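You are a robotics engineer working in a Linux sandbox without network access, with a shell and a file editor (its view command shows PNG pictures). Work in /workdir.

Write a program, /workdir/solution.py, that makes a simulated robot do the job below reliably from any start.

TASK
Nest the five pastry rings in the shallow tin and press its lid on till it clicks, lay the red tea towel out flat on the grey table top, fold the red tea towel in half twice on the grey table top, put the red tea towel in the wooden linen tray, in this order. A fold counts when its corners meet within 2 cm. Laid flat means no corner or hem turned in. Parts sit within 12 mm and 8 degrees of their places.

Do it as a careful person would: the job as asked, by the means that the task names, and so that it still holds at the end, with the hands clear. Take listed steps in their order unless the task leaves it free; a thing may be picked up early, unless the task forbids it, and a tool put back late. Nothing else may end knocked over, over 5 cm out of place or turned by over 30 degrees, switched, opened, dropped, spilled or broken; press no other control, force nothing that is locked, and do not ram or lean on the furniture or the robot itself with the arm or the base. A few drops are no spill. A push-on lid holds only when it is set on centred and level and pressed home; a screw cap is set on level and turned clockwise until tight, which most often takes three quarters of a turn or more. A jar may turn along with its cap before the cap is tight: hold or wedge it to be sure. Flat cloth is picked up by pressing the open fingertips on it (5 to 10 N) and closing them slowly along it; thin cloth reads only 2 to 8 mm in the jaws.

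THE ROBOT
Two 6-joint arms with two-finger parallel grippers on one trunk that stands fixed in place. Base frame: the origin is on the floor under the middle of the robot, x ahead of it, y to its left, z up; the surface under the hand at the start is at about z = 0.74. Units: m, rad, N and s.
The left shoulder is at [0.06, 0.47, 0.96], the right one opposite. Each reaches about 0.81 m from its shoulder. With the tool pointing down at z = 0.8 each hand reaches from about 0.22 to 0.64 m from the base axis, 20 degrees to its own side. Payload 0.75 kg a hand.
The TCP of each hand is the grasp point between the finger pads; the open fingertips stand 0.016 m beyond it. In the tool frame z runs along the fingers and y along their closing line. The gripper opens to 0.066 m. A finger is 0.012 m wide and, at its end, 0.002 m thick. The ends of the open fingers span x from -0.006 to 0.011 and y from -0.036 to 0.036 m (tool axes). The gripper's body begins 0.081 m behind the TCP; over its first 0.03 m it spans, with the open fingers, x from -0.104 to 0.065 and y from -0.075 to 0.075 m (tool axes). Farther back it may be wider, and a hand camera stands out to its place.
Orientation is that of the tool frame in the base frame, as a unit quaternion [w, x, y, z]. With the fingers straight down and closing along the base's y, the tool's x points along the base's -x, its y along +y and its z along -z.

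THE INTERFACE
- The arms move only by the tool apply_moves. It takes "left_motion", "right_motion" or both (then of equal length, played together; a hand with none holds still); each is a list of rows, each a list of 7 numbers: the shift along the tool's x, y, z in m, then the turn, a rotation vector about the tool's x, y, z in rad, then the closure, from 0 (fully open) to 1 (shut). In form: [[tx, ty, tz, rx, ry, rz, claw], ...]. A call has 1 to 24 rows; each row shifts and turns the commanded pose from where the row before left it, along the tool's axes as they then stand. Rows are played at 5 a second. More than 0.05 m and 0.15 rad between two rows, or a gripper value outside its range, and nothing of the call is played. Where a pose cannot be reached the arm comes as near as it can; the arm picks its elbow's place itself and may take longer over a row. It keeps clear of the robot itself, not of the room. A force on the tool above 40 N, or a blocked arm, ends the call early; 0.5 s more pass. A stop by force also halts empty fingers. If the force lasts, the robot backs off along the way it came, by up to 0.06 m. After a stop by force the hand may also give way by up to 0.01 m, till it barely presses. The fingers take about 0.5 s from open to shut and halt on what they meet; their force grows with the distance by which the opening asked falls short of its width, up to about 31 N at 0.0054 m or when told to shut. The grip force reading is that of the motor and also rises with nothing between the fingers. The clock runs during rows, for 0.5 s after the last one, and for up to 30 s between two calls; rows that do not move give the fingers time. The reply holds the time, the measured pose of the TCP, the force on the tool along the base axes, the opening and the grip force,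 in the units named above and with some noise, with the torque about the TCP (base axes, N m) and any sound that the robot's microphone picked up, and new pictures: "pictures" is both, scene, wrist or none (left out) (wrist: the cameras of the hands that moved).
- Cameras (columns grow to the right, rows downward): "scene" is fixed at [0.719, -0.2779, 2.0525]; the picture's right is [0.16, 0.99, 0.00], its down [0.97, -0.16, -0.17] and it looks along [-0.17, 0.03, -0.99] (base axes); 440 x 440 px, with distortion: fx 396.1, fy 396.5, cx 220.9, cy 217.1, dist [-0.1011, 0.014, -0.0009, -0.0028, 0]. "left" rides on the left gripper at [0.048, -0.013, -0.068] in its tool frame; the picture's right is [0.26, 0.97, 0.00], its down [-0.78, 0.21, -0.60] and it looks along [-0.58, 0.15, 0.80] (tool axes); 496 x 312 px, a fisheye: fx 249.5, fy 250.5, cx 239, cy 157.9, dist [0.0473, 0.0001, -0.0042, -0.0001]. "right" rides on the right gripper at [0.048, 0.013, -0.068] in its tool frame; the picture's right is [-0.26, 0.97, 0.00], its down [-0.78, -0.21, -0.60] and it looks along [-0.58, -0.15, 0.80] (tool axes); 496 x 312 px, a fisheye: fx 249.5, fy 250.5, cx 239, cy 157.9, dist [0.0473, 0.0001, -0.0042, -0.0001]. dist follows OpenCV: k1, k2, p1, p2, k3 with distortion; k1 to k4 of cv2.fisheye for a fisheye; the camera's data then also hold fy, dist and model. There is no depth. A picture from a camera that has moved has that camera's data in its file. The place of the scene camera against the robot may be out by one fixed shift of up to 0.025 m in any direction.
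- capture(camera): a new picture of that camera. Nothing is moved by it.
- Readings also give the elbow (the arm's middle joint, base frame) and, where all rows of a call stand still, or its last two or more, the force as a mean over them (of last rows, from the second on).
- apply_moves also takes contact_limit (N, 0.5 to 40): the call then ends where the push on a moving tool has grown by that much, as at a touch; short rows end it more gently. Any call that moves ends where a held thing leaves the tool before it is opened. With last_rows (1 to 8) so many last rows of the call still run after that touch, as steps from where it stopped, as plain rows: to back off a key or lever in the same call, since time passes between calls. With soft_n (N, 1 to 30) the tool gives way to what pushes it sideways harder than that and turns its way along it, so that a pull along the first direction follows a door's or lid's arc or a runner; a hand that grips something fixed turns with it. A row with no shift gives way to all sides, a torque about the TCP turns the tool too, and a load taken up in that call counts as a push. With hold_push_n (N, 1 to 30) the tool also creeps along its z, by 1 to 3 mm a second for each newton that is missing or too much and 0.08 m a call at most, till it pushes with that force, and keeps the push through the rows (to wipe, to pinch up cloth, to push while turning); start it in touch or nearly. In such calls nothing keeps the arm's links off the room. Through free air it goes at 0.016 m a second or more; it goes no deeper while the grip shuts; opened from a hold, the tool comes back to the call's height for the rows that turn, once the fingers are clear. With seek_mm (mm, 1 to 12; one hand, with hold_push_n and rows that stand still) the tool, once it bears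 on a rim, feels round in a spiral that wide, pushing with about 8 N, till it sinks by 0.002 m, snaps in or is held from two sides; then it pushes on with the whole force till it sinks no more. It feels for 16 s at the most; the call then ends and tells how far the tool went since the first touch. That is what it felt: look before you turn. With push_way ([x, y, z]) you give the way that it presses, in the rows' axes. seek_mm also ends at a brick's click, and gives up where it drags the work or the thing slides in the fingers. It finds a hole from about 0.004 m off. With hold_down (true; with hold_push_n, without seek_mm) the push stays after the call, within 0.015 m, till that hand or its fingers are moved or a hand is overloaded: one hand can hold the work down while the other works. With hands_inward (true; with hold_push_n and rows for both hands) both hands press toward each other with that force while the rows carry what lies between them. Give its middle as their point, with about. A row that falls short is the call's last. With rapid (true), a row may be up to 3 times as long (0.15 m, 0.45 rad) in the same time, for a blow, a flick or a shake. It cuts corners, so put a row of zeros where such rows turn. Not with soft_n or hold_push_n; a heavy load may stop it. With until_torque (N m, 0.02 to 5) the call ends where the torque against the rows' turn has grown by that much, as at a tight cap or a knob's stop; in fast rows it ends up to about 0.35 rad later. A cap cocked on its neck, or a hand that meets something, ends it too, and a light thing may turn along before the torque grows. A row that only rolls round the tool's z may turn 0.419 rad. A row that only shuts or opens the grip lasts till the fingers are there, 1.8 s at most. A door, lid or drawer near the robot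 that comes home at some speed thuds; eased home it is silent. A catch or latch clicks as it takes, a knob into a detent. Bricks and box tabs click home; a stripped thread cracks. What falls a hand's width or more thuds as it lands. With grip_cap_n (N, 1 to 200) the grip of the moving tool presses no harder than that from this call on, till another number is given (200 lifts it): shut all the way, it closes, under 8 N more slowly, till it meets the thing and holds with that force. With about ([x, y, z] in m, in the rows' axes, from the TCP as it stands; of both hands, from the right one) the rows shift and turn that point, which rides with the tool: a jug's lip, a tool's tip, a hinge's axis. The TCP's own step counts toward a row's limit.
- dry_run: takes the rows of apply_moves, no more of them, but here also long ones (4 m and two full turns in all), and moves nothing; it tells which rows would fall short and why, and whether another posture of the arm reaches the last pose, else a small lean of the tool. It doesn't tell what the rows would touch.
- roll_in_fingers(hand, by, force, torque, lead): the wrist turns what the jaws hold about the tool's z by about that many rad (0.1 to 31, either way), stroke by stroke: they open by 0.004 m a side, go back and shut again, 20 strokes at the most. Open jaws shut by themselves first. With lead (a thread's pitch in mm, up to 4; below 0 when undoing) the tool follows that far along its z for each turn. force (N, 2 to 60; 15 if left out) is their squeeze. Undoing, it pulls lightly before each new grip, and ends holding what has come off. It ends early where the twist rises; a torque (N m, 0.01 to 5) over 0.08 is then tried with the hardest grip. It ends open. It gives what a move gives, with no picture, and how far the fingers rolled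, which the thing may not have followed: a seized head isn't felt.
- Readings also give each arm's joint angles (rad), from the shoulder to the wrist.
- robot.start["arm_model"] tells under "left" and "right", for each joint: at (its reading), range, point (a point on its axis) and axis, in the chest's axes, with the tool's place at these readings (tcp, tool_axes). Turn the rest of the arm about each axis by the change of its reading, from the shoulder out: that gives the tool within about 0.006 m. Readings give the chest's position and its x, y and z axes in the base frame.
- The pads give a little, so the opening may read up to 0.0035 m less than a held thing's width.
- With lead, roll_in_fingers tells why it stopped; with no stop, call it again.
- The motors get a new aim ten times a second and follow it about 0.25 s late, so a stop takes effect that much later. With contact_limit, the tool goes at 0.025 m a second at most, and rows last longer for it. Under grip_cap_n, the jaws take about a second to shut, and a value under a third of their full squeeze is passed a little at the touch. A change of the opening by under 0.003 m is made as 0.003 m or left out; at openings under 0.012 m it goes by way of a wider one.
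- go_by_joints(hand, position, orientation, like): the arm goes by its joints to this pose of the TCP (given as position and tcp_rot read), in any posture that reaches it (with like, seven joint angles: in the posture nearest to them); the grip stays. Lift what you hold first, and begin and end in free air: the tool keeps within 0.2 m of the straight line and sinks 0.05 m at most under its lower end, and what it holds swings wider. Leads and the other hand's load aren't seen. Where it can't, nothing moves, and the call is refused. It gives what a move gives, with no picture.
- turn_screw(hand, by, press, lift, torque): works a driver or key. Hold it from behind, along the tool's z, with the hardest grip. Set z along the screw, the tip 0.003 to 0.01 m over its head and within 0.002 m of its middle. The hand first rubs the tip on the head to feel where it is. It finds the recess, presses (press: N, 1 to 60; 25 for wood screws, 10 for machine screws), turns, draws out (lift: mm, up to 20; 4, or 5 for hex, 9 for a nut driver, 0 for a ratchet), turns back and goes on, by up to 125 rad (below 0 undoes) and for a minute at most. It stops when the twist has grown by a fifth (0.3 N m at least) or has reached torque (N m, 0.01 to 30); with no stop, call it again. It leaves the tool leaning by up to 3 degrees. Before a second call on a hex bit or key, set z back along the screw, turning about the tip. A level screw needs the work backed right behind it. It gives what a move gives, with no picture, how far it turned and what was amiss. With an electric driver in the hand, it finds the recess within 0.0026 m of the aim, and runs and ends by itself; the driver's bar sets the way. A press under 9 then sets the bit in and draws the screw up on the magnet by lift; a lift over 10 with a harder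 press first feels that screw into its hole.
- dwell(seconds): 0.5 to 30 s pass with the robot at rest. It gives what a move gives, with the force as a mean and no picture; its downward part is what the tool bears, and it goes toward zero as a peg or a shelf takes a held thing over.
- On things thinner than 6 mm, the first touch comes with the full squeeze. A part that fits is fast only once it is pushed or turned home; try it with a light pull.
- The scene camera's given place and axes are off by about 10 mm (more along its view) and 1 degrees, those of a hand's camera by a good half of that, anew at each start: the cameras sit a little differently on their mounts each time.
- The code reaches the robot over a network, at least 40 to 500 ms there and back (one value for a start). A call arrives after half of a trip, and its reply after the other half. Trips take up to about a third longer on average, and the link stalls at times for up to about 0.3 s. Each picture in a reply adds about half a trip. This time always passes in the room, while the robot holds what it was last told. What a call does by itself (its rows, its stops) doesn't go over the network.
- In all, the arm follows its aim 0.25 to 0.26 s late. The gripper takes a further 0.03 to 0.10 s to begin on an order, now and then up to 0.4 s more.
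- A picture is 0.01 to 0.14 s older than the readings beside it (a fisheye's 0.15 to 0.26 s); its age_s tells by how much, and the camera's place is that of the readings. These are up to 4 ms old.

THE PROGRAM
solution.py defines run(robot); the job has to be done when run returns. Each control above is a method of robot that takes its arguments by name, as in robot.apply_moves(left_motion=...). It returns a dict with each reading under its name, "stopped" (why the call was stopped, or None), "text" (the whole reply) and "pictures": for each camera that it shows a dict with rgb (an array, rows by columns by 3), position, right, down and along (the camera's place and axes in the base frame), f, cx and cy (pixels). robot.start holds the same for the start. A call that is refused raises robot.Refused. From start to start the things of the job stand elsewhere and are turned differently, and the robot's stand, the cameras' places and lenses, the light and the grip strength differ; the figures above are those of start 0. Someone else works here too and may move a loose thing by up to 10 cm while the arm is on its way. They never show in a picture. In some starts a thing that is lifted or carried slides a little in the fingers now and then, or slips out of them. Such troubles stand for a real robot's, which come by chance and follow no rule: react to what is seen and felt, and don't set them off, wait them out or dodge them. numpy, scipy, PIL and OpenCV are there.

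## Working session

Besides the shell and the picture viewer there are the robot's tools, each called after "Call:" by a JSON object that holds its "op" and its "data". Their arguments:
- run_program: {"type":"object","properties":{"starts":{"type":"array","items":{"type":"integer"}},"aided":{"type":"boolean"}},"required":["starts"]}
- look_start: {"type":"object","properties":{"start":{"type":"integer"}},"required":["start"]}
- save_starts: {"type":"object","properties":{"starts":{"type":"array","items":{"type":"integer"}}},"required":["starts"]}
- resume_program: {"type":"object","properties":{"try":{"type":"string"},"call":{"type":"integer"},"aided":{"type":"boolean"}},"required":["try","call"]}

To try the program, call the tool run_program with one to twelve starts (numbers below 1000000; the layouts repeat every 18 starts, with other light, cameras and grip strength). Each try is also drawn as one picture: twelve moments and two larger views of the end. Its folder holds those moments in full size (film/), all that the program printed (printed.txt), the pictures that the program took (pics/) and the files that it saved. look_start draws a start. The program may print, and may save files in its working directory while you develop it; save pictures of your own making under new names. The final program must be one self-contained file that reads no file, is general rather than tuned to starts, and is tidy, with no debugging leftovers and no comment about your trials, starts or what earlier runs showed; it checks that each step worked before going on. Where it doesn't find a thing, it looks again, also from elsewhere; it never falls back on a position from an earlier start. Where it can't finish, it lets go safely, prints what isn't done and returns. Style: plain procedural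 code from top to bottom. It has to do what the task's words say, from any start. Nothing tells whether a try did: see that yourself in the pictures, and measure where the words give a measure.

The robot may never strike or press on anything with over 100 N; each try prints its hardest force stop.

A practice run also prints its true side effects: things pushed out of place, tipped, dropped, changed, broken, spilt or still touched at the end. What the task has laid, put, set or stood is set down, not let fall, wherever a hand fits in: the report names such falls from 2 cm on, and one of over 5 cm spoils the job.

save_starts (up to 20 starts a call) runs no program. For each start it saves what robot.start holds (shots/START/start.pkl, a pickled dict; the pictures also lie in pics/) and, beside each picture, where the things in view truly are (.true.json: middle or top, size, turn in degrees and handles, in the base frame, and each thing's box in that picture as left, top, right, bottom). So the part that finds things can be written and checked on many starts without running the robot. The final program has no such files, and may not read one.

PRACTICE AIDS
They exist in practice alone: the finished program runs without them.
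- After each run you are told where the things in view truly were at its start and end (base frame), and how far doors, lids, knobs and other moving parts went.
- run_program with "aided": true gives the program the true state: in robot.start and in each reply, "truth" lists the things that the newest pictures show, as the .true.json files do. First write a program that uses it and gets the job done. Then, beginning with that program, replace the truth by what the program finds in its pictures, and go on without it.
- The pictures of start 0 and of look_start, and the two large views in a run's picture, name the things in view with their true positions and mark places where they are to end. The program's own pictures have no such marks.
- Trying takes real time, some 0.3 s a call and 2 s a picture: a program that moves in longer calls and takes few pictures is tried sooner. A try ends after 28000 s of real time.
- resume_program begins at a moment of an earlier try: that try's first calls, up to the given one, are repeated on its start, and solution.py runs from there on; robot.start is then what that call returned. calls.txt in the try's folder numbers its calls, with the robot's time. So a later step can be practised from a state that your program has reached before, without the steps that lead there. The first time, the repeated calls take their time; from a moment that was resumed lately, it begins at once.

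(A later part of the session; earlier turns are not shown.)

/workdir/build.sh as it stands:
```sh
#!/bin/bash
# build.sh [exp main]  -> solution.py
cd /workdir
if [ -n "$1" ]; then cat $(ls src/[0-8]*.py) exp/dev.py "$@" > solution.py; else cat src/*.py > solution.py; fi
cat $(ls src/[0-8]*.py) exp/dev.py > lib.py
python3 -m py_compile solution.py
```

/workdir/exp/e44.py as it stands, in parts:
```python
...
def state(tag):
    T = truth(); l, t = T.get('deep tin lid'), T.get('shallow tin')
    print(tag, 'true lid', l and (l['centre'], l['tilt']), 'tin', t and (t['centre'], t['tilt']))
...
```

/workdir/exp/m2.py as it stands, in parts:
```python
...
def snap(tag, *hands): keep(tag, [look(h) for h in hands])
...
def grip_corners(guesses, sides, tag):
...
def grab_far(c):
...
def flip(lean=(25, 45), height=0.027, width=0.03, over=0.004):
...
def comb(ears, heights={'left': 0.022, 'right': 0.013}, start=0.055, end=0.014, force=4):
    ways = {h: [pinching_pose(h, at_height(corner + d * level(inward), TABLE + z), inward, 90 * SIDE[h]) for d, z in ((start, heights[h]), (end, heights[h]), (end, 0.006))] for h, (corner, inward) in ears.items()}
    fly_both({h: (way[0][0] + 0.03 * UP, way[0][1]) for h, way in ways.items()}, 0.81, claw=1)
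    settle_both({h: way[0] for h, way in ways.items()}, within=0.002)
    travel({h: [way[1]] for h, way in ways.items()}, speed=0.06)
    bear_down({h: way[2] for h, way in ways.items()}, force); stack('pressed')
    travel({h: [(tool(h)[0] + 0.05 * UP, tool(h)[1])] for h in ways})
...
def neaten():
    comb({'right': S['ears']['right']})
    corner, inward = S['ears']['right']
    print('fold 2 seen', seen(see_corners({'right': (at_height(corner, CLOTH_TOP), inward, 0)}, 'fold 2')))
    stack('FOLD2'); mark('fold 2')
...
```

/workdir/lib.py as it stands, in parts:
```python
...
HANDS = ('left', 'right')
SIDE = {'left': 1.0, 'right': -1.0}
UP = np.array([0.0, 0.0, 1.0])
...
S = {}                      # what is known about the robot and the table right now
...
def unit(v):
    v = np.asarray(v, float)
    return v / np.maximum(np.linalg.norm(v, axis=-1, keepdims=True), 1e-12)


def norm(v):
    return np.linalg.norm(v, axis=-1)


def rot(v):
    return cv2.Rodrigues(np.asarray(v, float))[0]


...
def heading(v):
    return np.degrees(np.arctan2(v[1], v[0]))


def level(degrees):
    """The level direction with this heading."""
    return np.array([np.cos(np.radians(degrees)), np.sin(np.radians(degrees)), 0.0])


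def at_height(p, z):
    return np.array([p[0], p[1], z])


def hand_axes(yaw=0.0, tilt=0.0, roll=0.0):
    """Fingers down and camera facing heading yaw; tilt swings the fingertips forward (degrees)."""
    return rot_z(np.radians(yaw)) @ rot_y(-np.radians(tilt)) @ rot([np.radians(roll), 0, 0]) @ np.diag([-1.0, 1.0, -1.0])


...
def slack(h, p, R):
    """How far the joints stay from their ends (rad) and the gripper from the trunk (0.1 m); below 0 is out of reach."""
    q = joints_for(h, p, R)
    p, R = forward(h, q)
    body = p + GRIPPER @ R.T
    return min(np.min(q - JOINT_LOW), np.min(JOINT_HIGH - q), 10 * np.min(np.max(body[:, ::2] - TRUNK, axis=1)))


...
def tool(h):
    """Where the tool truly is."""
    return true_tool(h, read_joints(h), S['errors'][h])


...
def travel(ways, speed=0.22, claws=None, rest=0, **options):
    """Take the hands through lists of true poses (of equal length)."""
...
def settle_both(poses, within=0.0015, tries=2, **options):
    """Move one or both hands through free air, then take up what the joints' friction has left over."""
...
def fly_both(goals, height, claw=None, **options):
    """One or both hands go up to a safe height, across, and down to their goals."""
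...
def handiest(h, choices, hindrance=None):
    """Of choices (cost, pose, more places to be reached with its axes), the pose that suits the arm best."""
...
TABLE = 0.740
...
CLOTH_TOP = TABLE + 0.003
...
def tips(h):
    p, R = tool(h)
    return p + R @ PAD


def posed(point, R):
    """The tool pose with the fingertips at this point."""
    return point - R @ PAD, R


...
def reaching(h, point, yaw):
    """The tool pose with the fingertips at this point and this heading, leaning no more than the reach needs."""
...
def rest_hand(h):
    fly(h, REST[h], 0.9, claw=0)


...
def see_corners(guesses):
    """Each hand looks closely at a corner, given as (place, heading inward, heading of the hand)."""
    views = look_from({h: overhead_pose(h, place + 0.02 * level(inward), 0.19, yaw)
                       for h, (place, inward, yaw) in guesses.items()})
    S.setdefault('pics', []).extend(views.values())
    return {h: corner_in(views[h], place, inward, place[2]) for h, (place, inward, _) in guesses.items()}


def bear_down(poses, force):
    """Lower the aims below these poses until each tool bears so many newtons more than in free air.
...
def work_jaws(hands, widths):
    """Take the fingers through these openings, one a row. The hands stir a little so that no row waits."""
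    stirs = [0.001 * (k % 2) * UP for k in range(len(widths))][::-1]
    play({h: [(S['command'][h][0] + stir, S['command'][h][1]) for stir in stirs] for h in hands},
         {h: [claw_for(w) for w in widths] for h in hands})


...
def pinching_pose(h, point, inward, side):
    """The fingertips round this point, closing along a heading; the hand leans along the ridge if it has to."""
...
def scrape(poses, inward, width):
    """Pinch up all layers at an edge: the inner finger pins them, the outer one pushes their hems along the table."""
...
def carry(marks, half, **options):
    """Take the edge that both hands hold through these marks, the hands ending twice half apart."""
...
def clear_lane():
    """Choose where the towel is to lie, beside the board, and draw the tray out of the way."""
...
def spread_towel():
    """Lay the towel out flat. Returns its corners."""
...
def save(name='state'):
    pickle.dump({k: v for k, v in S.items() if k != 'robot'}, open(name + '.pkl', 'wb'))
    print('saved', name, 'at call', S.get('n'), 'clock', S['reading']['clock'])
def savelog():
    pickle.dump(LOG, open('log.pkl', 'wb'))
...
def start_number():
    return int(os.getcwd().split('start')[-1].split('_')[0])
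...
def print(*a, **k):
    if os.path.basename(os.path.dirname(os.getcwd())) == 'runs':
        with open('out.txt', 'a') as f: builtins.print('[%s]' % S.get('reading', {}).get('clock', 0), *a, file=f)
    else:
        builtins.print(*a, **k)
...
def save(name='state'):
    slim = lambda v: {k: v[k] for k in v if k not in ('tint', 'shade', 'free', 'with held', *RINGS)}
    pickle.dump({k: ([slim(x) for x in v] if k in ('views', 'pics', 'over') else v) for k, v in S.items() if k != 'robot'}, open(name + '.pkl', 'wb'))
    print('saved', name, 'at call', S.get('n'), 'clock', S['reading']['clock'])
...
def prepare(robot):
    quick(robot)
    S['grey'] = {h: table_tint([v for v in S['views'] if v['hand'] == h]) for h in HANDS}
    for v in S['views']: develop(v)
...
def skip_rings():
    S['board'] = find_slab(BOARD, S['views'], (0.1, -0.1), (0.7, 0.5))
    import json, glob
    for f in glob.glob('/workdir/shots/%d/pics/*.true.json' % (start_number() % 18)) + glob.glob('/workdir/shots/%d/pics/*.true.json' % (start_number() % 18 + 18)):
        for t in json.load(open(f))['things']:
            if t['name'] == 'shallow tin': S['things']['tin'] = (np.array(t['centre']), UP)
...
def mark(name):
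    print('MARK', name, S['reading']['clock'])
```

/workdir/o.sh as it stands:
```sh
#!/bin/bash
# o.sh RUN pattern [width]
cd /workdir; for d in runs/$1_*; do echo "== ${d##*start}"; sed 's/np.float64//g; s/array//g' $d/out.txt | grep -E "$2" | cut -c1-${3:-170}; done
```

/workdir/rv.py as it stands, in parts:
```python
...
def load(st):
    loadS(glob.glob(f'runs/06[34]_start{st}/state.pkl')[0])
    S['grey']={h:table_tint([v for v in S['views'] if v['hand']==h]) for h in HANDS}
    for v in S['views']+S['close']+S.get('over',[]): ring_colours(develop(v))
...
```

Call:
{"op": "run_program", "data": {"starts": [37,41,42,44,48,39,40,43,46,47,49,50], "aided": true}}

```text
start 37: the program ran to its end; ended at 175 s after 95 calls; force stops 0; side effects: linen tray was pushed out of place; picture: runs/116_start37/film.png
truly, at the start (base frame, m): shallow tin middle [0.378, 0.142, 0.759], turned -90.0 degrees; purple pastry ring middle [0.481, 0.174, 0.767], turned -34.0 degrees; blue pastry ring middle [0.491, 0.275, 0.767], turned 20.0 degrees; green pastry ring middle [0.259, 0.188, 0.767], turned 95.0 degrees; yellow pastry ring middle [0.355, 0.245, 0.767], turned -156.0 degrees; red pastry ring middle [0.512, 0.09, 0.762], turned 91.0 degrees; deep tin lid middle [0.641, 0.168, 0.773], turned 68.0 degrees; red tea towel middle [0.437, -0.121, 0.757], its own corners [[0.315, -0.047, 0.77], [0.35, -0.241, 0.741], [0.578, -0.209, 0.755], [0.561, -0.054, 0.741]], 25% lying open; grey table top top [0.598, -0.123, 0.74], turned -90.0 degrees; linen tray top [0.438, -0.451, 0.746], turned -74.0 degrees; pastry board middle [0.378, 0.187, 0.746], turned -90.0 degrees; wooden linen tray middle [0.438, -0.451, 0.757], turned -74.0 degrees
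truly, at the end (base frame, m): shallow tin middle [0.378, 0.142, 0.759], turned -90.0 degrees; purple pastry ring middle [0.481, 0.174, 0.767], turned -34.0 degrees; blue pastry ring middle [0.491, 0.275, 0.767], turned 20.0 degrees; green pastry ring middle [0.259, 0.188, 0.767], turned 95.0 degrees; yellow pastry ring middle [0.355, 0.245, 0.767], turned -156.0 degrees; red pastry ring middle [0.512, 0.09, 0.762], turned 91.0 degrees; deep tin lid middle [0.641, 0.168, 0.773], turned 68.0 degrees; red tea towel middle [0.42, -0.146, 0.744], its own corners [[0.285, 0.01, 0.742], [0.397, -0.284, 0.742], [0.355, -0.328, 0.741], [0.276, 0.008, 0.741]], 51% lying open; grey table top top [0.598, -0.123, 0.74], turned -90.0 degrees; linen tray top [0.448, -0.512, 0.746], turned -77.0 degrees; pastry board middle [0.378, 0.187, 0.746], turned -90.0 degrees; wooden linen tray middle [0.448, -0.512, 0.757], turned -77.0 degrees; wooden coaster middle [0.585, 0.177, 0.744], turned -87.0 degrees

start 41: the program ran to its end; ended at 128 s after 66 calls; force stops 0; side effects: linen tray was pushed out of place; gingham is still touched; picture: runs/116_start41/film.png
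truly, at the start (base frame, m): shallow tin middle [0.338, 0.166, 0.759], turned -108.0 degrees; purple pastry ring middle [0.456, 0.371, 0.752], turned 179.0 degrees; blue pastry ring middle [0.243, 0.141, 0.761], turned 46.0 degrees; green pastry ring middle [0.257, 0.271, 0.767], turned -37.0 degrees; yellow pastry ring middle [0.371, 0.332, 0.767], turned -79.0 degrees; red pastry ring middle [0.486, 0.227, 0.767], turned -75.0 degrees; deep tin lid middle [0.625, 0.229, 0.771], turned 159.0 degrees; red tea towel middle [0.437, -0.071, 0.757], its own corners [[0.315, 0.003, 0.77], [0.35, -0.191, 0.741], [0.578, -0.159, 0.755], [0.561, -0.004, 0.741]], 25% lying open; grey table top top [0.598, -0.073, 0.74], turned -90.0 degrees; linen tray top [0.438, -0.357, 0.746], turned -74.0 degrees; pastry board middle [0.376, 0.244, 0.746], turned -92.0 degrees; wooden coaster middle [0.585, 0.176, 0.744], turned -92.0 degrees; wooden linen tray middle [0.438, -0.357, 0.757], turned -74.0 degrees; blue washing tub middle [0.618, 0.442, 0.772], turned -90.0 degrees
truly, at the end (base frame, m): shallow tin middle [0.338, 0.166, 0.759], turned -108.0 degrees; purple pastry ring middle [0.456, 0.371, 0.752], turned 179.0 degrees; blue pastry ring middle [0.243, 0.141, 0.761], turned 46.0 degrees; green pastry ring middle [0.257, 0.271, 0.767], turned -37.0 degrees; yellow pastry ring middle [0.371, 0.332, 0.767], turned -79.0 degrees; red pastry ring middle [0.486, 0.227, 0.767], turned -75.0 degrees; deep tin lid middle [0.625, 0.229, 0.771], turned 159.0 degrees; red tea towel middle [0.389, -0.084, 1.063], its own corners [[0.33, 0.021, 1.256], [0.35, -0.204, 1.251], [0.404, -0.24, 0.809], [0.346, 0.085, 0.833]], 10% lying open; grey table top top [0.598, -0.073,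 0.74], turned -90.0 degrees; linen tray top [0.457, -0.491, 0.746], turned -78.0 degrees

start 42: the program ran to its end; ended at 225 s after 119 calls; force stops 0; side effects: linen tray was pushed out of place; picture: runs/116_start42/film.png
truly, at the start (base frame, m): shallow tin middle [0.354, 0.111, 0.759], turned -103.0 degrees; purple pastry ring middle [0.514, 0.174, 0.752], turned -89.0 degrees; blue pastry ring middle [0.43, 0.274, 0.767], turned -86.0 degrees; green pastry ring middle [0.248, 0.197, 0.767], turned 59.0 degrees; yellow pastry ring middle [0.365, 0.294, 0.762], turned -95.0 degrees; red pastry ring middle [0.472, 0.095, 0.767], turned -122.0 degrees; deep tin lid middle [0.616, 0.169, 0.775], turned 26.0 degrees; red tea towel middle [0.437, -0.121, 0.757], its own corners [[0.315, -0.047, 0.77], [0.35, -0.241, 0.741], [0.578, -0.209, 0.755], [0.561, -0.054, 0.741]], 25% lying open; grey table top top [0.598, -0.123, 0.74], turned -90.0 degrees; linen tray top [0.451, -0.472, 0.746], turned -106.0 degrees; wooden linen tray middle [0.451, -0.472, 0.757], turned -106.0 degrees
truly, at the end (base frame, m): shallow tin middle [0.354, 0.111, 0.759], turned -103.0 degrees; purple pastry ring middle [0.514, 0.174, 0.752], turned -89.0 degrees; blue pastry ring middle [0.43, 0.274, 0.767], turned -86.0 degrees; green pastry ring middle [0.248, 0.197, 0.767], turned 59.0 degrees; red pastry ring middle [0.472, 0.097, 0.767], turned -124.0 degrees; deep tin lid middle [0.616, 0.169, 0.775], turned 26.0 degrees; red tea towel middle [0.447, -0.223, 0.746], its own corners [[0.281, -0.108, 0.741], [0.485, -0.375, 0.744], [0.447, -0.398, 0.767], [0.292, -0.103, 0.743]], 42% lying open; grey table top top [0.598, -0.123, 0.74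], turned -90.0 degrees; linen tray top [0.444, -0.533, 0.746], turned -102.0 degrees; wooden linen tray middle [0.444, -0.533, 0.757], turned -102.0 degrees; pastry board middle [0.361, 0.183, 0.746], turned -88.0 degrees; icing leaflet middle [0.887, -0.353, 0.873], turned -90.0 degrees; wooden coaster middle [0.593, 0.146, 0.744], turned -71.0 degrees; teal t-shirt middle [0.679, -0.755, 0.775], its own corners (two of the hem, then the upper outer ends) [[0.76, -0.76, 0.742], [0.684, -0.778, 0.741], [0.663, -0.657, 0.741], [0.74, -0.828, 0.743]], the middle of its top edge [0.585, -0.704, 0.742], 17% lying open

start 44: the program ran to its end; ended at 200 s after 97 calls; force stops 0; side effects: linen tray was pushed out of place; picture: runs/116_start44/film.png
truly, at the start (base frame, m): shallow tin middle [0.366, 0.179, 0.759], turned -88.0 degrees; purple pastry ring middle [0.493, 0.307, 0.767], turned 92.0 degrees; blue pastry ring middle [0.278, 0.152, 0.767], turned 23.0 degrees; green pastry ring middle [0.437, 0.336, 0.762], turned 56.0 degrees; yellow pastry ring middle [0.27, 0.272, 0.767], turned -86.0 degrees; red pastry ring middle [0.499, 0.171, 0.767], turned -44.0 degrees; deep tin lid middle [0.632, 0.175, 0.773], turned -2.0 degrees; red tea towel middle [0.437, -0.071, 0.757], its own corners [[0.315, 0.003, 0.77], [0.35, -0.191, 0.741], [0.578, -0.159, 0.755], [0.561, -0.004, 0.741]], 25% lying open; grey table top top [0.598, -0.073, 0.74], turned -90.0 degrees; linen tray top [0.421, -0.427, 0.746], turned -108.0 degrees; pastry board middle [0.364, 0.224, 0.746], turned -88.0 degrees; wooden coaster middle [0.572, 0.179, 0.744], turned -100.0 degrees
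truly, at the end (base frame, m): shallow tin middle [0.366, 0.179, 0.759], turned -88.0 degrees; purple pastry ring middle [0.493, 0.307, 0.767], turned 92.0 degrees; blue pastry ring middle [0.278, 0.152, 0.767], turned 23.0 degrees; green pastry ring middle [0.437, 0.336, 0.762], turned 56.0 degrees; yellow pastry ring middle [0.27, 0.272, 0.767], turned -86.0 degrees; red pastry ring middle [0.499, 0.171, 0.767], turned -44.0 degrees; deep tin lid middle [0.632, 0.175, 0.773], turned -2.0 degrees; red tea towel middle [0.42, -0.084, 0.747], its own corners [[0.3, 0.079, 0.742], [0.387, -0.208, 0.742], [0.338, -0.26, 0.741], [0.303, 0.089, 0.742]], 43% lying open; grey table top top [0.598, -0.073, 0.74], turned -90.0 degrees; linen tray top [0.408, -0.501, 0.746], turned -103.0 degrees; pastry board middle [0.364, 0.224, 0.746], turned -88.0 degrees; wooden linen tray middle [0.408, -0.501, 0.757], turned -103.0 degrees; wooden coaster middle [0.572, 0.179, 0.744], turned -100.0 degrees

start 48: the program ran to its end; ended at 156 s after 80 calls; force stops 0; side effects: gingham is still touched; picture: runs/116_start48/film.png
truly, at the start (base frame, m): shallow tin middle [0.381, 0.109, 0.759], turned 143.0 degrees; purple pastry ring middle [0.295, 0.259, 0.767], turned -95.0 degrees; blue pastry ring middle [0.294, 0.105, 0.767], turned 61.0 degrees; green pastry ring middle [0.239, 0.279, 0.763], turned -2.0 degrees; yellow pastry ring middle [0.378, 0.242, 0.767], turned 103.0 degrees; red pastry ring middle [0.262, 0.198, 0.767], turned 162.0 degrees; deep tin lid middle [0.567, 0.167, 0.775], turned -17.0 degrees; red tea towel middle [0.437, -0.121, 0.757], its own corners [[0.315, -0.047, 0.77], [0.35, -0.241, 0.741], [0.578, -0.209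, 0.755], [0.561, -0.054, 0.741]], 25% lying open; grey table top top [0.598, -0.123, 0.74], turned -90.0 degrees; linen tray top [0.424, -0.471, 0.746], turned -84.0 degrees; pastry board middle [0.357, 0.174, 0.746], turned -94.0 degrees; wooden linen tray middle [0.424, -0.471, 0.757], turned -84.0 degrees; wooden coaster middle [0.59, 0.167, 0.744], turned -114.0 degrees
truly, at the end (base frame, m): shallow tin middle [0.381, 0.109, 0.759], turned 143.0 degrees; purple pastry ring middle [0.295, 0.259, 0.767], turned -95.0 degrees; blue pastry ring middle [0.294, 0.105, 0.767], turned 61.0 degrees; green pastry ring middle [0.239, 0.279, 0.763], turned -2.0 degrees; yellow pastry ring middle [0.378, 0.242, 0.767], turned 103.0 degrees; red pastry ring middle [0.262, 0.198, 0.767], turned 162.0 degrees; deep tin lid middle [0.567, 0.167, 0.775], turned -17.0 degrees; red tea towel middle [0.382, -0.137, 1.07], its own corners [[0.322, -0.029, 1.239], [0.344, -0.269, 1.245], [0.426, -0.305, 0.833], [0.351, 0.03, 0.831]], 13% lying open; grey table top top [0.598, -0.123, 0.74], turned -90.0 degrees; linen tray top [0.43, -0.52, 0.746], turned -85.0 degrees

start 39: the program ran to its end; ended at 252 s after 123 calls; force stops 0; side effects: linen tray was pushed out of place; picture: runs/116_start39/film.png
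truly, at the start (base frame, m): shallow tin middle [0.328, 0.092, 0.759], turned -90.0 degrees; purple pastry ring middle [0.382, 0.162, 0.767], turned -27.0 degrees; blue pastry ring middle [0.212, 0.119, 0.767], turned -48.0 degrees; green pastry ring middle [0.258, 0.227, 0.767], turned -80.0 degrees; yellow pastry ring middle [0.219, 0.047, 0.767], turned -6.0 degrees; red pastry ring middle [0.341, 0.226, 0.767], turned 83.0 degrees; deep tin lid middle [0.55, 0.166, 0.773], turned -95.0 degrees; red tea towel middle [0.387, -0.171, 0.757], its own corners [[0.265, -0.097, 0.77], [0.3, -0.291, 0.741], [0.526, -0.248, 0.761], [0.511, -0.104, 0.741]], 24% lying open; grey table top top [0.548, -0.173, 0.74], turned -90.0 degrees; linen tray top [0.4, -0.418, 0.746], turned -78.0 degrees; pastry board middle [0.328, 0.137, 0.746], turned -90.0 degrees; wooden linen tray middle [0.4, -0.418, 0.757], turned -78.0 degrees; wooden coaster middle [0.588, 0.133, 0.744], turned -73.0 degrees; blue washing tub middle [0.568, 0.342, 0.772], turned -90.0 degrees
truly, at the end (base frame, m): shallow tin middle [0.33, 0.106, 0.759], turned -94.0 degrees; purple pastry ring middle [0.388, 0.172, 0.767], turned -30.0 degrees; blue pastry ring middle [0.216, 0.141, 0.767], turned -52.0 degrees; green pastry ring middle [0.269, 0.245, 0.767], turned -84.0 degrees; yellow pastry ring middle [0.221, 0.057, 0.768], turned -13.0 degrees; red pastry ring middle [0.352, 0.238, 0.767], turned 79.0 degrees; deep tin lid middle [0.55, 0.166, 0.773], turned -95.0 degrees; red tea towel middle [0.424, -0.219, 0.746], its own corners [[0.265, -0.094, 0.741], [0.429, -0.391, 0.743], [0.373, -0.418, 0.741], [0.28, -0.076, 0.742]], 45% lying open; grey table top top [0.548, -0.173, 0.74],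 turned -90.0 degrees; linen tray top [0.416, -0.555, 0.746], turned -83.0 degrees; wooden linen tray middle [0.416, -0.555, 0.757], turned -83.0 degrees; pastry board middle [0.333, 0.151, 0.746], turned -94.0 degrees; wooden coaster middle [0.588, 0.133, 0.744], turned -73.0 degrees; icing leaflet middle [0.837, -0.403, 0.873], turned -90.0 degrees

start 40: the program ran to its end; ended at 179 s after 96 calls; force stops 0; side effects: linen tray was pushed out of place; picture: runs/116_start40/film.png
truly, at the start (base frame, m): shallow tin middle [0.366, 0.131, 0.759], turned -87.0 degrees; purple pastry ring middle [0.309, 0.199, 0.767], turned -61.0 degrees; blue pastry ring middle [0.534, 0.192, 0.756], turned -86.0 degrees; green pastry ring middle [0.241, 0.251, 0.767], turned 44.0 degrees; yellow pastry ring middle [0.401, 0.253, 0.767], turned -49.0 degrees; red pastry ring middle [0.449, 0.093, 0.767], turned -174.0 degrees; deep tin lid middle [0.62, 0.172, 0.775], turned 9.0 degrees; red tea towel middle [0.437, -0.121, 0.757], its own corners [[0.315, -0.047, 0.77], [0.35, -0.241, 0.741], [0.578, -0.209, 0.755], [0.561, -0.054, 0.741]], 25% lying open; grey table top top [0.598, -0.123, 0.74], turned -90.0 degrees; linen tray top [0.462, -0.46, 0.746], turned -82.0 degrees
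truly, at the end (base frame, m): shallow tin middle [0.366, 0.131, 0.759], turned -87.0 degrees; purple pastry ring middle [0.309, 0.199, 0.767], turned -61.0 degrees; blue pastry ring middle [0.534, 0.192, 0.756], turned -86.0 degrees; green pastry ring middle [0.241, 0.251, 0.767], turned 44.0 degrees; yellow pastry ring middle [0.401, 0.253, 0.767], turned -49.0 degrees; red pastry ring middle [0.449, 0.093, 0.767], turned -174.0 degrees; deep tin lid middle [0.62, 0.172, 0.775], turned 9.0 degrees; red tea towel middle [0.418, -0.157, 0.745], its own corners [[0.26, 0.002, 0.741], [0.444, -0.242, 0.758], [0.407, -0.289, 0.743], [0.262, -0.029, 0.741]], 49% lying open; grey table top top [0.598, -0.123, 0.74], turned -90.0 degrees; linen tray top [0.467, -0.511, 0.746], turned -83.0 degrees; pastry board middle [0.364, 0.176, 0.746], turned -87.0 degrees; wooden linen tray middle [0.467, -0.511, 0.757], turned -83.0 degrees; wooden coaster middle [0.612, 0.156, 0.744], turned -58.0 degrees

start 43: the program ran to its end; ended at 134 s after 66 calls; force stops 0; side effects: linen tray was pushed out of place; picture: runs/116_start43/film.png
truly, at the start (base frame, m): shallow tin middle [0.401, 0.094, 0.759], turned -3.0 degrees; purple pastry ring middle [0.465, 0.269, 0.767], turned 14.0 degrees; blue pastry ring middle [0.29, 0.167, 0.767], turned -96.0 degrees; green pastry ring middle [0.25, 0.262, 0.767], turned -18.0 degrees; yellow pastry ring middle [0.323, 0.269, 0.767], turned -131.0 degrees; red pastry ring middle [0.487, 0.156, 0.767], turned 73.0 degrees; deep tin lid middle [0.595, 0.187, 0.775], turned 37.0 degrees; red tea towel middle [0.437, -0.121, 0.757], its own corners [[0.315, -0.047, 0.77], [0.35, -0.241, 0.741], [0.578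, -0.209, 0.755], [0.561, -0.054, 0.741]], 25% lying open; grey table top top [0.598, -0.123, 0.74], turned -90.0 degrees; linen tray top [0.422, -0.475, 0.746], turned -81.0 degrees; pastry board middle [0.378, 0.187, 0.746], turned -90.0 degrees; wooden linen tray middle [0.422, -0.475, 0.757], turned -81.0 degrees; wooden coaster middle [0.614, 0.172, 0.744], turned -68.0 degrees
truly, at the end (base frame, m): shallow tin middle [0.401, 0.094, 0.759], turned -3.0 degrees; purple pastry ring middle [0.465, 0.269, 0.767], turned 14.0 degrees; blue pastry ring middle [0.29, 0.167, 0.767], turned -96.0 degrees; green pastry ring middle [0.25, 0.262, 0.767], turned -18.0 degrees; yellow pastry ring middle [0.323, 0.269, 0.767], turned -131.0 degrees; red pastry ring middle [0.487, 0.156, 0.767], turned 73.0 degrees; deep tin lid middle [0.595, 0.187, 0.775], turned 37.0 degrees; red tea towel middle [0.424, -0.132, 0.755], its own corners [[0.269, -0.07, 0.744], [0.289, -0.28, 0.743], [0.579, -0.209, 0.755], [0.561, -0.054, 0.741]], 33% lying open; grey table top top [0.598, -0.123, 0.74], turned -90.0 degrees; linen tray top [0.431, -0.544, 0.746], turned -83.0 degrees; pastry board middle [0.378, 0.187, 0.746], turned -90.0 degrees; wooden linen tray middle [0.431, -0.544, 0.757], turned -83.0 degrees

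start 46: the program ran to its end; ended at 169 s after 94 calls; force stops 0; side effects: linen tray was pushed out of place; picture: runs/116_start46/film.png
truly, at the start (base frame, m): shallow tin middle [0.297, 0.083, 0.757], turned -64.0 degrees; purple pastry ring middle [0.306, 0.219, 0.767], turned -155.0 degrees; blue pastry ring middle [0.301, 0.168, 0.767], turned -133.0 degrees; green pastry ring middle [0.281, 0.278, 0.767], turned -109.0 degrees; yellow pastry ring middle [0.389, 0.269, 0.767], turned 112.0 degrees; red pastry ring middle [0.476, 0.136, 0.767], turned -92.0 degrees; deep tin lid middle [0.636, 0.139, 0.773], turned -176.0 degrees; red tea towel middle [0.437, -0.121, 0.757], its own corners [[0.315, -0.048, 0.77], [0.35, -0.241, 0.741], [0.578, -0.209, 0.755], [0.561, -0.054, 0.741]], 25% lying open; grey table top top [0.598, -0.123, 0.74], turned -90.0 degrees; linen tray top [0.455, -0.428, 0.746], turned -114.0 degrees; pastry board middle [0.382, 0.183, 0.746], turned -92.0 degrees; wooden linen tray middle [0.455, -0.428, 0.757], turned -114.0 degrees
truly, at the end (base frame, m): shallow tin middle [0.297, 0.083, 0.757], turned -64.0 degrees; purple pastry ring middle [0.306, 0.219, 0.767], turned -155.0 degrees; blue pastry ring middle [0.301, 0.168, 0.767], turned -133.0 degrees; green pastry ring middle [0.281, 0.278, 0.767], turned -109.0 degrees; yellow pastry ring middle [0.389, 0.269, 0.767], turned 112.0 degrees; red pastry ring middle [0.476, 0.136, 0.767], turned -92.0 degrees; deep tin lid middle [0.636, 0.139, 0.773], turned -176.0 degrees; red tea towel middle [0.414, -0.161, 0.744], its own corners [[0.332, -0.002, 0.744], [0.353, -0.323, 0.749], [0.303, -0.334, 0.741], [0.307, 0.018, 0.741]], 47%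 lying open; grey table top top [0.598, -0.123, 0.74], turned -90.0 degrees; linen tray top [0.433, -0.564, 0.746], turned -102.0 degrees; pastry board middle [0.382, 0.183, 0.746], turned -92.0 degrees; wooden linen tray middle [0.433, -0.564, 0.757], turned -102.0 degrees; wooden coaster middle [0.61, 0.193, 0.744], turned -71.0 degrees

start 47: the program ran to its end; ended at 173 s after 98 calls; force stops 0; side effects: none; picture: runs/116_start47/film.png
truly, at the start (base frame, m): shallow tin middle [0.332, 0.1, 0.759], turned 13.0 degrees; purple pastry ring middle [0.261, 0.174, 0.767], turned -63.0 degrees; blue pastry ring middle [0.249, 0.092, 0.767], turned -169.0 degrees; green pastry ring middle [0.375, 0.183, 0.767], turned -49.0 degrees; yellow pastry ring middle [0.377, 0.275, 0.762], turned -71.0 degrees; red pastry ring middle [0.484, 0.217, 0.767], turned 163.0 degrees; deep tin lid middle [0.629, 0.218, 0.771], turned -122.0 degrees; red tea towel middle [0.437, -0.121, 0.757], its own corners [[0.315, -0.047, 0.77], [0.35, -0.241, 0.741], [0.578, -0.209, 0.755], [0.561, -0.054, 0.741]], 25% lying open; grey table top top [0.598, -0.123, 0.74], turned -90.0 degrees; linen tray top [0.441, -0.479, 0.746], turned -88.0 degrees; pastry board middle [0.363, 0.165, 0.746], turned -92.0 degrees; wooden linen tray middle [0.441, -0.479, 0.757], turned -88.0 degrees; wooden coaster middle [0.583, 0.167, 0.744], turned -92.0 degrees
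truly, at the end (base frame, m): shallow tin middle [0.332, 0.1, 0.759], turned 13.0 degrees; purple pastry ring middle [0.261, 0.174, 0.767], turned -63.0 degrees; blue pastry ring middle [0.249, 0.092, 0.767], turned -169.0 degrees; green pastry ring middle [0.375, 0.183, 0.767], turned -49.0 degrees; yellow pastry ring middle [0.377, 0.275, 0.762], turned -71.0 degrees; red pastry ring middle [0.484, 0.217, 0.767], turned 163.0 degrees; deep tin lid middle [0.629, 0.218, 0.771], turned -122.0 degrees; red tea towel middle [0.429, -0.203, 0.748], its own corners [[0.334, -0.05, 0.741], [0.387, -0.317, 0.744], [0.37, -0.378, 0.772], [0.304, -0.059, 0.742]], 41% lying open; grey table top top [0.598, -0.123, 0.74], turned -90.0 degrees; wooden linen tray middle [0.443, -0.507, 0.757], turned -89.0 degrees; pastry board middle [0.363, 0.165, 0.746], turned -92.0 degrees; wooden coaster middle [0.583, 0.167, 0.744], turned -92.0 degrees

start 49: the program ran to its end; ended at 173 s after 99 calls; force stops 0; side effects: linen tray was pushed out of place; gingham is still touched; picture: runs/116_start49/film.png
truly, at the start (base frame, m): shallow tin middle [0.378, 0.142, 0.759], turned -90.0 degrees; purple pastry ring middle [0.451, 0.268, 0.767], turned 160.0 degrees; blue pastry ring middle [0.286, 0.187, 0.767], turned -111.0 degrees; green pastry ring middle [0.247, 0.089, 0.762], turned 102.0 degrees; yellow pastry ring middle [0.368, 0.223, 0.767], turned 149.0 degrees; red pastry ring middle [0.498, 0.116, 0.767], turned -30.0 degrees; deep tin lid middle [0.548, 0.223, 0.771], turned 54.0 degrees; red tea towel middle [0.437, -0.121, 0.757], its own corners [[0.315, -0.047, 0.77], [0.35, -0.241, 0.741], [0.578, -0.209, 0.755], [0.561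, -0.054, 0.741]], 25% lying open; grey table top top [0.598, -0.123, 0.74], turned -90.0 degrees; linen tray top [0.452, -0.434, 0.746], turned -78.0 degrees; pastry board middle [0.378, 0.187, 0.746], turned -90.0 degrees; wooden coaster middle [0.588, 0.167, 0.744], turned -90.0 degrees; blue washing tub middle [0.63, 0.388, 0.772], turned -91.0 degrees; wooden linen tray middle [0.452, -0.434, 0.757], turned -78.0 degrees
truly, at the end (base frame, m): shallow tin middle [0.378, 0.142, 0.759], turned -90.0 degrees; purple pastry ring middle [0.451, 0.268, 0.767], turned 160.0 degrees; blue pastry ring middle [0.286, 0.187, 0.767], turned -111.0 degrees; green pastry ring middle [0.247, 0.089, 0.762], turned 102.0 degrees; yellow pastry ring middle [0.368, 0.223, 0.767], turned 149.0 degrees; red pastry ring middle [0.498, 0.116, 0.767], turned -30.0 degrees; deep tin lid middle [0.548, 0.223, 0.771], turned 54.0 degrees; red tea towel middle [0.389, -0.111, 1.054], its own corners [[0.34, 0.004, 1.249], [0.348, -0.235, 1.227], [0.411, -0.285, 0.812], [0.373, 0.058, 0.809]], 10% lying open; grey table top top [0.598, -0.123, 0.74], turned -90.0 degrees; linen tray top [0.462, -0.5, 0.746], turned -80.0 degrees

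start 50: the program ran to its end; ended at 184 s after 95 calls; force stops 0; side effects: linen tray was pushed out of place; picture: runs/116_start50/film.png
truly, at the start (base frame, m): shallow tin middle [0.374, 0.134, 0.759], turned -91.0 degrees; purple pastry ring middle [0.454, 0.172, 0.767], turned 32.0 degrees; blue pastry ring middle [0.269, 0.157, 0.767], turned 13.0 degrees; green pastry ring middle [0.257, 0.238, 0.767], turned -57.0 degrees; yellow pastry ring middle [0.352, 0.262, 0.767], turned -173.0 degrees; red pastry ring middle [0.489, 0.081, 0.764], turned 83.0 degrees; deep tin lid middle [0.638, 0.173, 0.774], turned -11.0 degrees; red tea towel middle [0.438, -0.12, 0.758], its own corners [[0.315, -0.048, 0.77], [0.348, -0.216, 0.777], [0.578, -0.209, 0.755], [0.561, -0.054, 0.741]], 24% lying open; grey table top top [0.598, -0.123, 0.74], turned -90.0 degrees; linen tray top [0.414, -0.355, 0.746], turned -96.0 degrees; pastry board middle [0.374, 0.179, 0.746], turned -91.0 degrees; wooden coaster middle [0.594, 0.201, 0.744], turned -122.0 degrees; wooden linen tray middle [0.414, -0.355, 0.757], turned -96.0 degrees
truly, at the end (base frame, m): shallow tin middle [0.374, 0.134, 0.759], turned -91.0 degrees; purple pastry ring middle [0.454, 0.172, 0.767], turned 32.0 degrees; blue pastry ring middle [0.269, 0.157, 0.767], turned 13.0 degrees; green pastry ring middle [0.257, 0.238, 0.767], turned -57.0 degrees; yellow pastry ring middle [0.352, 0.262, 0.767], turned -173.0 degrees; red pastry ring middle [0.489, 0.081, 0.764], turned 83.0 degrees; deep tin lid middle [0.638, 0.173, 0.774], turned -11.0 degrees; red tea towel middle [0.4, -0.151, 0.744], its own corners [[0.277, 0.009, 0.743], [0.33, -0.323, 0.743], [0.287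, -0.331, 0.741], [0.274, 0.022, 0.741]], 51% lying open; grey table top top [0.598, -0.123, 0.74], turned -90.0 degrees; pastry board middle [0.374, 0.179, 0.746], turned -91.0 degrees; wooden linen tray middle [0.405, -0.497, 0.757], turned -92.0 degrees; wooden coaster middle [0.594, 0.201, 0.744], turned -122.0 degrees
```

```bash
cd /workdir; ./o.sh 116 'GRIPS|tails|FLAT|hang|half laid|RESULT|Error|Trouble|short' 165
```

```text
== 37
[0.0] GRIPS {'left': 'diag', 'right': 'deep'}
[96.2] tails flatten [-3, 4, 10] [-7, -5, -21]
[118.5] FLAT towel [[0.24, 0.051, 0.741], [0.253, -0.284, 0.742], [0.757, -0.286, 0.744], [0.747, 0.066, 0.744]] open 1.0 top 0.751
[143.1] tails grip 1 [-4, 2, 2] [-4, -4, -15]
[150.8] hang A-D [-23, 9, 483] B-C [-63, 68, 423] C [310, -321, 805] D [262, 16, 778] top 1.28 open 0.11 spread 577
[153.7] half laid A-D [275, 16, 235] B-C [206, 75, 205] C [354, -327, 741] D [277, 8, 741] top 0.987 open 0.57 spread 467
[171.2] RESULT {'left': 'diag', 'right': 'deep'} A-D [9, 0, 1] B-C [51, 33, 1] from tips [-34, 29, -20] [-8, -13, -19] AB 315
== 39
[0.0] GRIPS {'left': 'diag', 'right': 'hem'}
[108.0] tails flatten [-2, -1, 9] [-5, -29, -16]
[128.7] FLAT towel [[0.233, 0.001, 0.741], [0.284, -0.34, 0.741], [0.733, -0.358, 0.744], [0.741, -0.012, 0.741]] open 0.96 top 0.774
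[159.1] tails grip 1 [-39, 19, -29] [-14, -23, 2]
[215.9] tails grip 1 [-6, -2, 6] [-10, -16, 11]
[224.7] hang A-D [-9, 56, 478] B-C [28, 50, 390] C [211, -387, 852] D [246, -76, 787] top 1.278 open 0.12 spread 553
[228.3] half laid A-D [273, 51, 241] B-C [188, 83, 217] C [373, -417, 741] D [280, -76, 742] top 0.994 open 0.53 spread 495
[246.1] RESULT {'left': 'diag', 'right': 'hem'} A-D [-19, -13, -1] B-C [61, 11, 2] from tips [-62, 24, -30] [-8, -17, -17] AB 339
== 40
[0.0] GRIPS {'left': 'diag', 'right': 'deep'}
[97.2] tails flatten [-7, -4, 9] [-11, -7, -11]
[120.2] FLAT towel [[0.242, 0.037, 0.741], [0.241, -0.292, 0.741], [0.745, -0.31, 0.745], [0.742, 0.041, 0.743]] open 0.99 top 0.755
[149.2] tails grip 1 [-2, 0, 14] [-12, -7, -6]
[157.4] hang A-D [-26, 24, 491] B-C [-121, 31, 418] C [361, -294, 814] D [253, -11, 772] top 1.28 open 0.12 spread 560
[160.4] half laid A-D [282, 39, 252] B-C [149, 23, 211] C [407, -289, 742] D [263, -28, 741] top 1.006 open 0.54 spread 433
[174.3] RESULT {'left': 'diag', 'right': 'deep'} A-D [13, 28, 0] B-C [55, 23, 15] from tips [-33, 34, -20] [-5, 1, -4] AB 306
== 41
[0.0] GRIPS {'left': 'side', 'right': 'side'}
[89.0] a move fell short: stopped in row 6 (right hand): the held thing left the tool; the commanded pose is now the measured one
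[91.1] tails flatten [-36, 19, 2] [-14, -5, -3]
[120.4] tails flatten [-25, 5, 21] [-18, -9, 2]
[127.8] Error ", line 1702, in sweep
== 42
[0.0] GRIPS {'left': 'diag', 'right': 'hem'}
[90.6] a move fell short: stopped in row 5 (right hand): the held thing left the tool; the commanded pose is now the measured one
[92.5] tails flatten [-6, 7, 6] [4, -17, -1]
[125.3] tails flatten [2, 7, 25] [-1, -36, 15]
[149.4] FLAT towel [[0.224, 0.009, 0.741], [0.304, -0.315, 0.744], [0.67, -0.276, 0.743], [0.65, 0.064, 0.741]] open 0.78 top 0.772
[188.3] tails grip 1 [-4, 4, 7] [-6, -25, 1]
[196.7] hang A-D [-11, 92, 481] B-C [-15, 99, 342] C [256, -407, 890] D [250, -71, 798] top 1.291 open 0.1 spread 579
[199.7] half laid A-D [261, 117, 251] B-C [112, 90, 183] C [447, -397, 767] D [291, -102, 743] top 1.002 open 0.49 spread 482
[219.2] RESULT {'left': 'diag', 'right': 'hem'} A-D [-12, 1, -2] B-C [44, 3, -23] from tips [-57, 23, -22] [-24, -18, -17] AB 336
== 43
[0.0] GRIPS {'left': 'side', 'right': 'side'}
[93.5] tails flatten [-23, 17, 10] [-17, -27, 1]
[118.2] a move fell short: stopped in row 6 (left hand): the held thing left the tool; the commanded pose is now the measured one
[120.0] a move fell short: stopped in row 4 (right hand): the held thing left the tool; the commanded pose is now the measured one
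[120.0] tails flatten [-20, 24, -14] [-27, -28, 8]
[132.8] Error ~~^^^^^^^^^^^^^^
    raise Trouble('a place is out of reach')
<run_path>.Trouble: a place is out of reach
== 44
[0.0] GRIPS {'left': 'diag', 'right': 'deep'}
[108.5] tails flatten [1, 4, 4] [-12, -9, -9]
[133.2] FLAT towel [[0.244, 0.078, 0.741], [0.254, -0.253, 0.741], [0.761, -0.249, 0.744], [0.745, 0.102, 0.747]] open 0.99 top 0.755
[163.8] tails grip 1 [-4, 4, 28] [-6, -8, -17]
[172.2] hang A-D [-30, -20, 468] B-C [-65, 29, 424] C [312, -257, 803] D [264, 75, 809] top 1.282 open 0.13 spread 573
[175.7] half laid A-D [243, -37, 258] B-C [221, 33, 203] C [339, -259, 741] D [301, 89, 742] top 1.003 open 0.5 spread 455
[194.2] RESULT {'left': 'diag', 'right': 'deep'} A-D [-4, -10, 0] B-C [54, 47, 1] from tips [-46, 26, -24] [-2, -5, -19] AB 300
== 46
[0.0] GRIPS {'left': 'diag', 'right': 'hem'}
[94.5] tails flatten [-1, 2, -1] [2, -19, -3]
[112.2] FLAT towel [[0.242, 0.005, 0.741], [0.314, -0.321, 0.741], [0.759, -0.316, 0.743], [0.745, 0.034, 0.746]] open 0.97 top 0.771
[140.8] tails grip 1 [-2, 1, 2] [-3, -15, 3]
[148.8] hang A-D [-8, -29, 448] B-C [-20, 4, 426] C [273, -331, 808] D [254, 13, 813] top 1.285 open 0.09 spread 552
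[151.7] half laid A-D [253, -39, 232] B-C [261, 9, 209] C [304, -334, 741] D [304, 18, 741] top 0.995 open 0.56 spread 479
[164.0] RESULT {'left': 'diag', 'right': 'hem'} A-D [25, -20, 3] B-C [50, 12, 8] from tips [-20, 16, -24] [-18, -17, -11] AB 322
== 47
[0.0] GRIPS {'left': 'diag', 'right': 'deep'}
[95.6] tails flatten [-6, 3, 7] [-10, -11, -19]
[105.1] a move fell short: ['row 7 (row 7: the arm is stretched; short by 0.01 m and 0.035 rad)']
[114.5] FLAT towel [[0.242, 0.019, 0.741], [0.273, -0.297, 0.741], [0.743, -0.31, 0.746], [0.718, 0.041, 0.746]] open 0.95 top 0.763
[143.8] tails grip 1 [-15, -6, 3] [-48, -20, -25]
[151.9] hang A-D [-26, 33, 460] B-C [-29, 105, 329] C [233, -381, 863] D [253, -38, 808] top 1.285 open 0.13 spread 553
[155.0] half laid A-D [236, 47, 232] B-C [142, 101, 142] C [370, -378, 771] D [303, -59, 742] top 0.993 open 0.47 spread 451
[169.7] RESULT {'left': 'diag', 'right': 'deep'} A-D [31, 3, -1] B-C [29, 56, -28] from tips [-12, 21, -19] [-26, 24, -16] AB 272
== 48
[0.0] GRIPS {'left': 'side', 'right': 'side'}
[100.6] tails flatten [-21, 8, 13] [-13, -25, 2]
[148.0] tails flatten [-31, 32, 10] [-17, -21, 1]
[155.5] Error ", line 1702, in sweep
== 49
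[0.0] GRIPS {'left': 'side', 'right': 'side'}
[99.4] tails flatten [-4, 22, 0] [-16, -5, -5]
[134.7] a move fell short: stopped in row 6 (right hand): the held thing left the tool; the commanded pose is now the measured one
[136.5] tails flatten [-19, 44, -25] [-15, -45, -20]
[166.2] tails flatten [-22, 13, 7] [-23, -12, -16]
[173.0] Error ", line 1702, in sweep
== 50
[0.0] GRIPS {'left': 'diag', 'right': 'hem'}
[102.8] tails flatten [-7, -5, 5] [-4, -26, 5]
[122.2] FLAT towel [[0.247, 0.042, 0.741], [0.302, -0.294, 0.741], [0.755, -0.304, 0.744], [0.756, 0.048, 0.746]] open 0.98 top 0.772
[151.6] tails grip 1 [-8, -8, 4] [-10, -26, 2]
[159.8] hang A-D [-20, 4, 481] B-C [11, 33, 419] C [230, -328, 812] D [257, 18, 782] top 1.283 open 0.1 spread 571
[163.0] half laid A-D [277, -10, 239] B-C [268, 32, 208] C [290, -329, 741] D [274, 23, 741] top 0.995 open 0.59 spread 492
[178.4] RESULT {'left': 'diag', 'right': 'hem'} A-D [2, -13, 2] B-C [43, 6, 2] from tips [-42, 19, -20] [-30, -23, -17] AB 336
```

```bash
cd /workdir
cat > exp/n3.py <<'E'
mm = lambda v: (np.asarray(v) * 1000).round().astype(int).tolist()
_pairs = pairs
def pairs(tag):
    c = _pairs(tag)
    return c if c is None else c[S.get('perm', [0, 1, 2, 3])]
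def first_fold(corners, lean=(25, 45), height=0.027):
    depth = grip_corners({h: (corners[k], -45 * SIDE[h], 0) for k, h in enumerate(HANDS)}, {'left': -90, 'right': 90}, 'grip 1'); pairs('scraped 1'); mark('scraped 1')
    S['facing'] = {'left': -135, 'right': 135}; lean = dict(zip(HANDS, lean))
    y, half = S['lane'], norm((tips('left') - tips('right'))[:2]) / 2 + 0.002
    carry([(0.25, y, TABLE + 0.13, 0), (0.215, y, TABLE + 0.265, 0), (0.215, y, TABLE + 0.205, 0)], half, speed=0.15, rest=2)
    snap('drawn in', *HANDS); c = pairs('drawn in'); mark('drawn in'); print('half', half, depth)
    across = unit(at_height(c[3] - c[2], 0)); ahead = heading(across) - 90; u = level(ahead); middle = at_height((c[2] + c[3]) / 2, 0)
    ways = {}
    for h in HANDS:
        start = tips(h); ways[h] = []; end = middle + SIDE[h] * half * across - (depth[h] * 0.707 - 0.003) * u
        for t, z in ((0.25, 0.19), (0.5, 0.155), (0.72, 0.11), (0.86, 0.07), (0.94, 0.05), (1.0, height)):
            p = at_height(start + t * (end - start), TABLE + z); yaw = ahead + S['facing'][h] + 90 * SIDE[h] * t
            R = rot(np.radians(lean[h] * t) * np.cross(level(ahead - 135 * SIDE[h]), UP))
            choices = [(tilt / 20, posed(p, R @ hand_axes(yaw, tilt)), []) for tilt in range(0, 50, 5)]
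            ways[h].append(handiest(h, choices))
        print(h, 'slack', [round(float(slack(h, *pose)), 2) for pose in ways[h]], 'z', ways[h][-1][1][:, 2])
    travel({h: w[:5] for h, w in ways.items()}, speed=0.12, rest=1); snap('hover 1', *HANDS); pairs('hover 1'); mark('hover 1')
    settle_both({h: w[5] for h, w in ways.items()}, speed=0.06, rest=1); snap('over 1', *HANDS)
    c = pairs('over'); held = {h: tips(h) for h in HANDS}; mark('over 1')
    local = lambda v: mm([v @ u, v @ across, v[2]])
    print('tips from corners', local(held['left'] - c[3]), local(held['right'] - c[2]))
    work_jaws(HANDS, [0.03] * 4)
    out = {h: level(ahead + 55 * SIDE[h]) for h in HANDS}
    travel({h: [(tool(h)[0] + 0.025 * out[h] + 0.014 * UP, tool(h)[1]), (tool(h)[0] + 0.03 * out[h] + 0.07 * UP, tool(h)[1])] for h in HANDS}, speed=0.08)
    c = pairs('released 1'); print('released', local(c[0] - c[3]), local(c[1] - c[2]))
    comb({h: (held[h] - depth[h] * level(ahead - 135 * SIDE[h]), ahead - 135 * SIDE[h]) for h in HANDS}, {h: 0.012 for h in HANDS})
    c = pairs('FOLD1'); mark('fold 1')
    print('RESULT A-D', local(c[0] - c[3]), 'B-C', local(c[1] - c[2]), 'from tips', local(c[0] - held['left']), local(c[1] - held['right']), 'AB', mm(norm(c[0] - c[1])))
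    see_corners({'left': (at_height(c[3], CLOTH_TOP), -135, -30), 'right': (at_height(c[2], CLOTH_TOP), 135, 0)}, 'fold 1'); pairs('fold 1')
    return c
def turn_on_table(middle, goal, turn, radius, halfway=105, bump=(0.01, -0.02)):
    ways = {h: [] for h in HANDS}
    for t in np.linspace(0, 1, 13):
        share = min(1.0, 1.2 * t)
        place = middle + t ** 2 * (goal - middle) + np.sin(np.pi * share) ** 0.7 * np.array([*bump, 0])
        across = halfway + (share - 0.5) * turn
        for h in HANDS:
            point = at_height(place, CLOTH_TOP) + SIDE[h] * (radius + min(0.002, 0.01 * t)) * level(across)
            ways[h].append(reaching(h, point, across - 100 + 20 * SIDE[h]))
    print('turn slack', [min(round(float(slack(h, *p)), 2) for p in w) for h, w in ways.items()])
    fly_both({h: (way[0][0] + 0.04 * UP, way[0][1]) for h, way in ways.items()}, 0.81, claw=1)
    aims = bear_down({h: way[0] for h, way in ways.items()}, 5)
    travel({h: [(p + aims[h] - way[0][0], R) for p, R in way[1:]] for h, way in ways.items()}, speed=0.08)
    travel({h: [(tool(h)[0] + 0.04 * UP, tool(h)[1])] for h in HANDS})
def turn_half(c):
    ahead = heading(c[3] - c[2]) - 90
    middle = at_height((c[2] + c[3]) / 2 - 0.12 * level(ahead), CLOTH_TOP)
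    goal = np.array([0.39, min(S['lane'] + 0.06, -0.1), CLOTH_TOP])
    turn_on_table(middle, goal, -80 - ahead, 0.105, 105, (max(0.01, 0.41 - middle[0]), -0.02))
    S['perm'] = [1, 0, 3, 2]
    c = pairs('turned'); mark('turned')
    return c
E
cat > exp/e73.py <<'E'
def run(robot):
    prepare(robot); S['limit'] = 340; S['pics'] = []
    try:
        skip_rings(); rest_hand('left'); clear_lane()
        corners = spread_towel(); mark('flat')
        c = first_fold(corners, lean=[(25, 45), (10, 10)][start_number() % 2])
        grab_far(turn_half(c))
        flip(); neaten()
        print('DONE')
    except Exception:
        print('Error', traceback.format_exc()[-300:])
    save(); savelog()
E
./build.sh exp/m2.py exp/n3.py exp/e73.py; cat > t92.py <<'E'
from lib import *
import pickle
S.update(pickle.load(open('runs/102_start37/state.pkl','rb')))
for lane in (-0.1,-0.16,-0.2):
  for h,lean,f in (('left',25,-135),('right',45,135)):
    out=[round(float(slack(h,*pinching_pose(h,np.array([0.26,lane+0.157*SIDE[h],CLOTH_TOP]),-45*SIDE[h],-90*SIDE[h]))),2)]
    for x,z in ((0.25,0.13),(0.215,0.265),(0.215,0.205)):
        p,R=reaching(h,np.array([x,lane+0.146*SIDE[h],TABLE+z]),f); out.append((round(float(slack(h,p,R)),2),round(float(np.degrees(np.arccos(-R[2,2]))))))
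    for t,z in ((0.25, 0.19), (0.5, 0.155), (0.72, 0.11), (0.86, 0.07), (1.0, 0.027)):
        p=np.array([0.215+t*0.245,lane+0.146*SIDE[h],TABLE+z]); yaw=f+90*SIDE[h]*t
        R = rot(np.radians(lean * t) * np.cross(level(- 135 * SIDE[h]), UP))
        try:
            q=handiest(h,[(tilt / 20, posed(p, R @ hand_axes(yaw, tilt)), []) for tilt in range(0, 50, 5)]); out.append((round(float(slack(h,*q)),2),round(float(np.degrees(np.arccos(-q[1][2,2]))))))
        except Trouble: out.append('X')
    print(lane,h,out)
E
python3 t92.py
```

```text
-0.1 left [0.29, (0.57, 0), (0.56, 0), (0.75, 0), (0.77, 6), (0.63, 13), (0.44, 18), (0.28, 21), (0.16, 25)]
-0.1 right [0.22, (0.57, 0), (0.73, 0), (0.84, 0), (0.93, 11), (0.94, 23), (0.73, 32), (0.51, 39), (0.27, 45)]
-0.16 left [0.29, (0.54, 0), (0.41, 0), (0.62, 0), (0.57, 6), (0.43, 13), (0.22, 18), (0.15, 23), (0.14, 29)]
-0.16 right [0.17, (0.55, 0), (0.71, 0), (0.7, 0), (0.82, 11), (0.92, 23), (0.77, 32), (0.55, 39), (0.3, 45)]
-0.2 left [0.24, (0.38, 0), (0.24, 2), (0.45, 0), (0.37, 6), (0.19, 13), (0.25, 24), (0.19, 29), (0.16, 35)]
-0.2 right [0.21, (0.54, 0), (0.68, 0), (0.62, 0), (0.77, 11), (0.9, 23), (0.79, 32), (0.56, 39), (0.31, 45)]
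```

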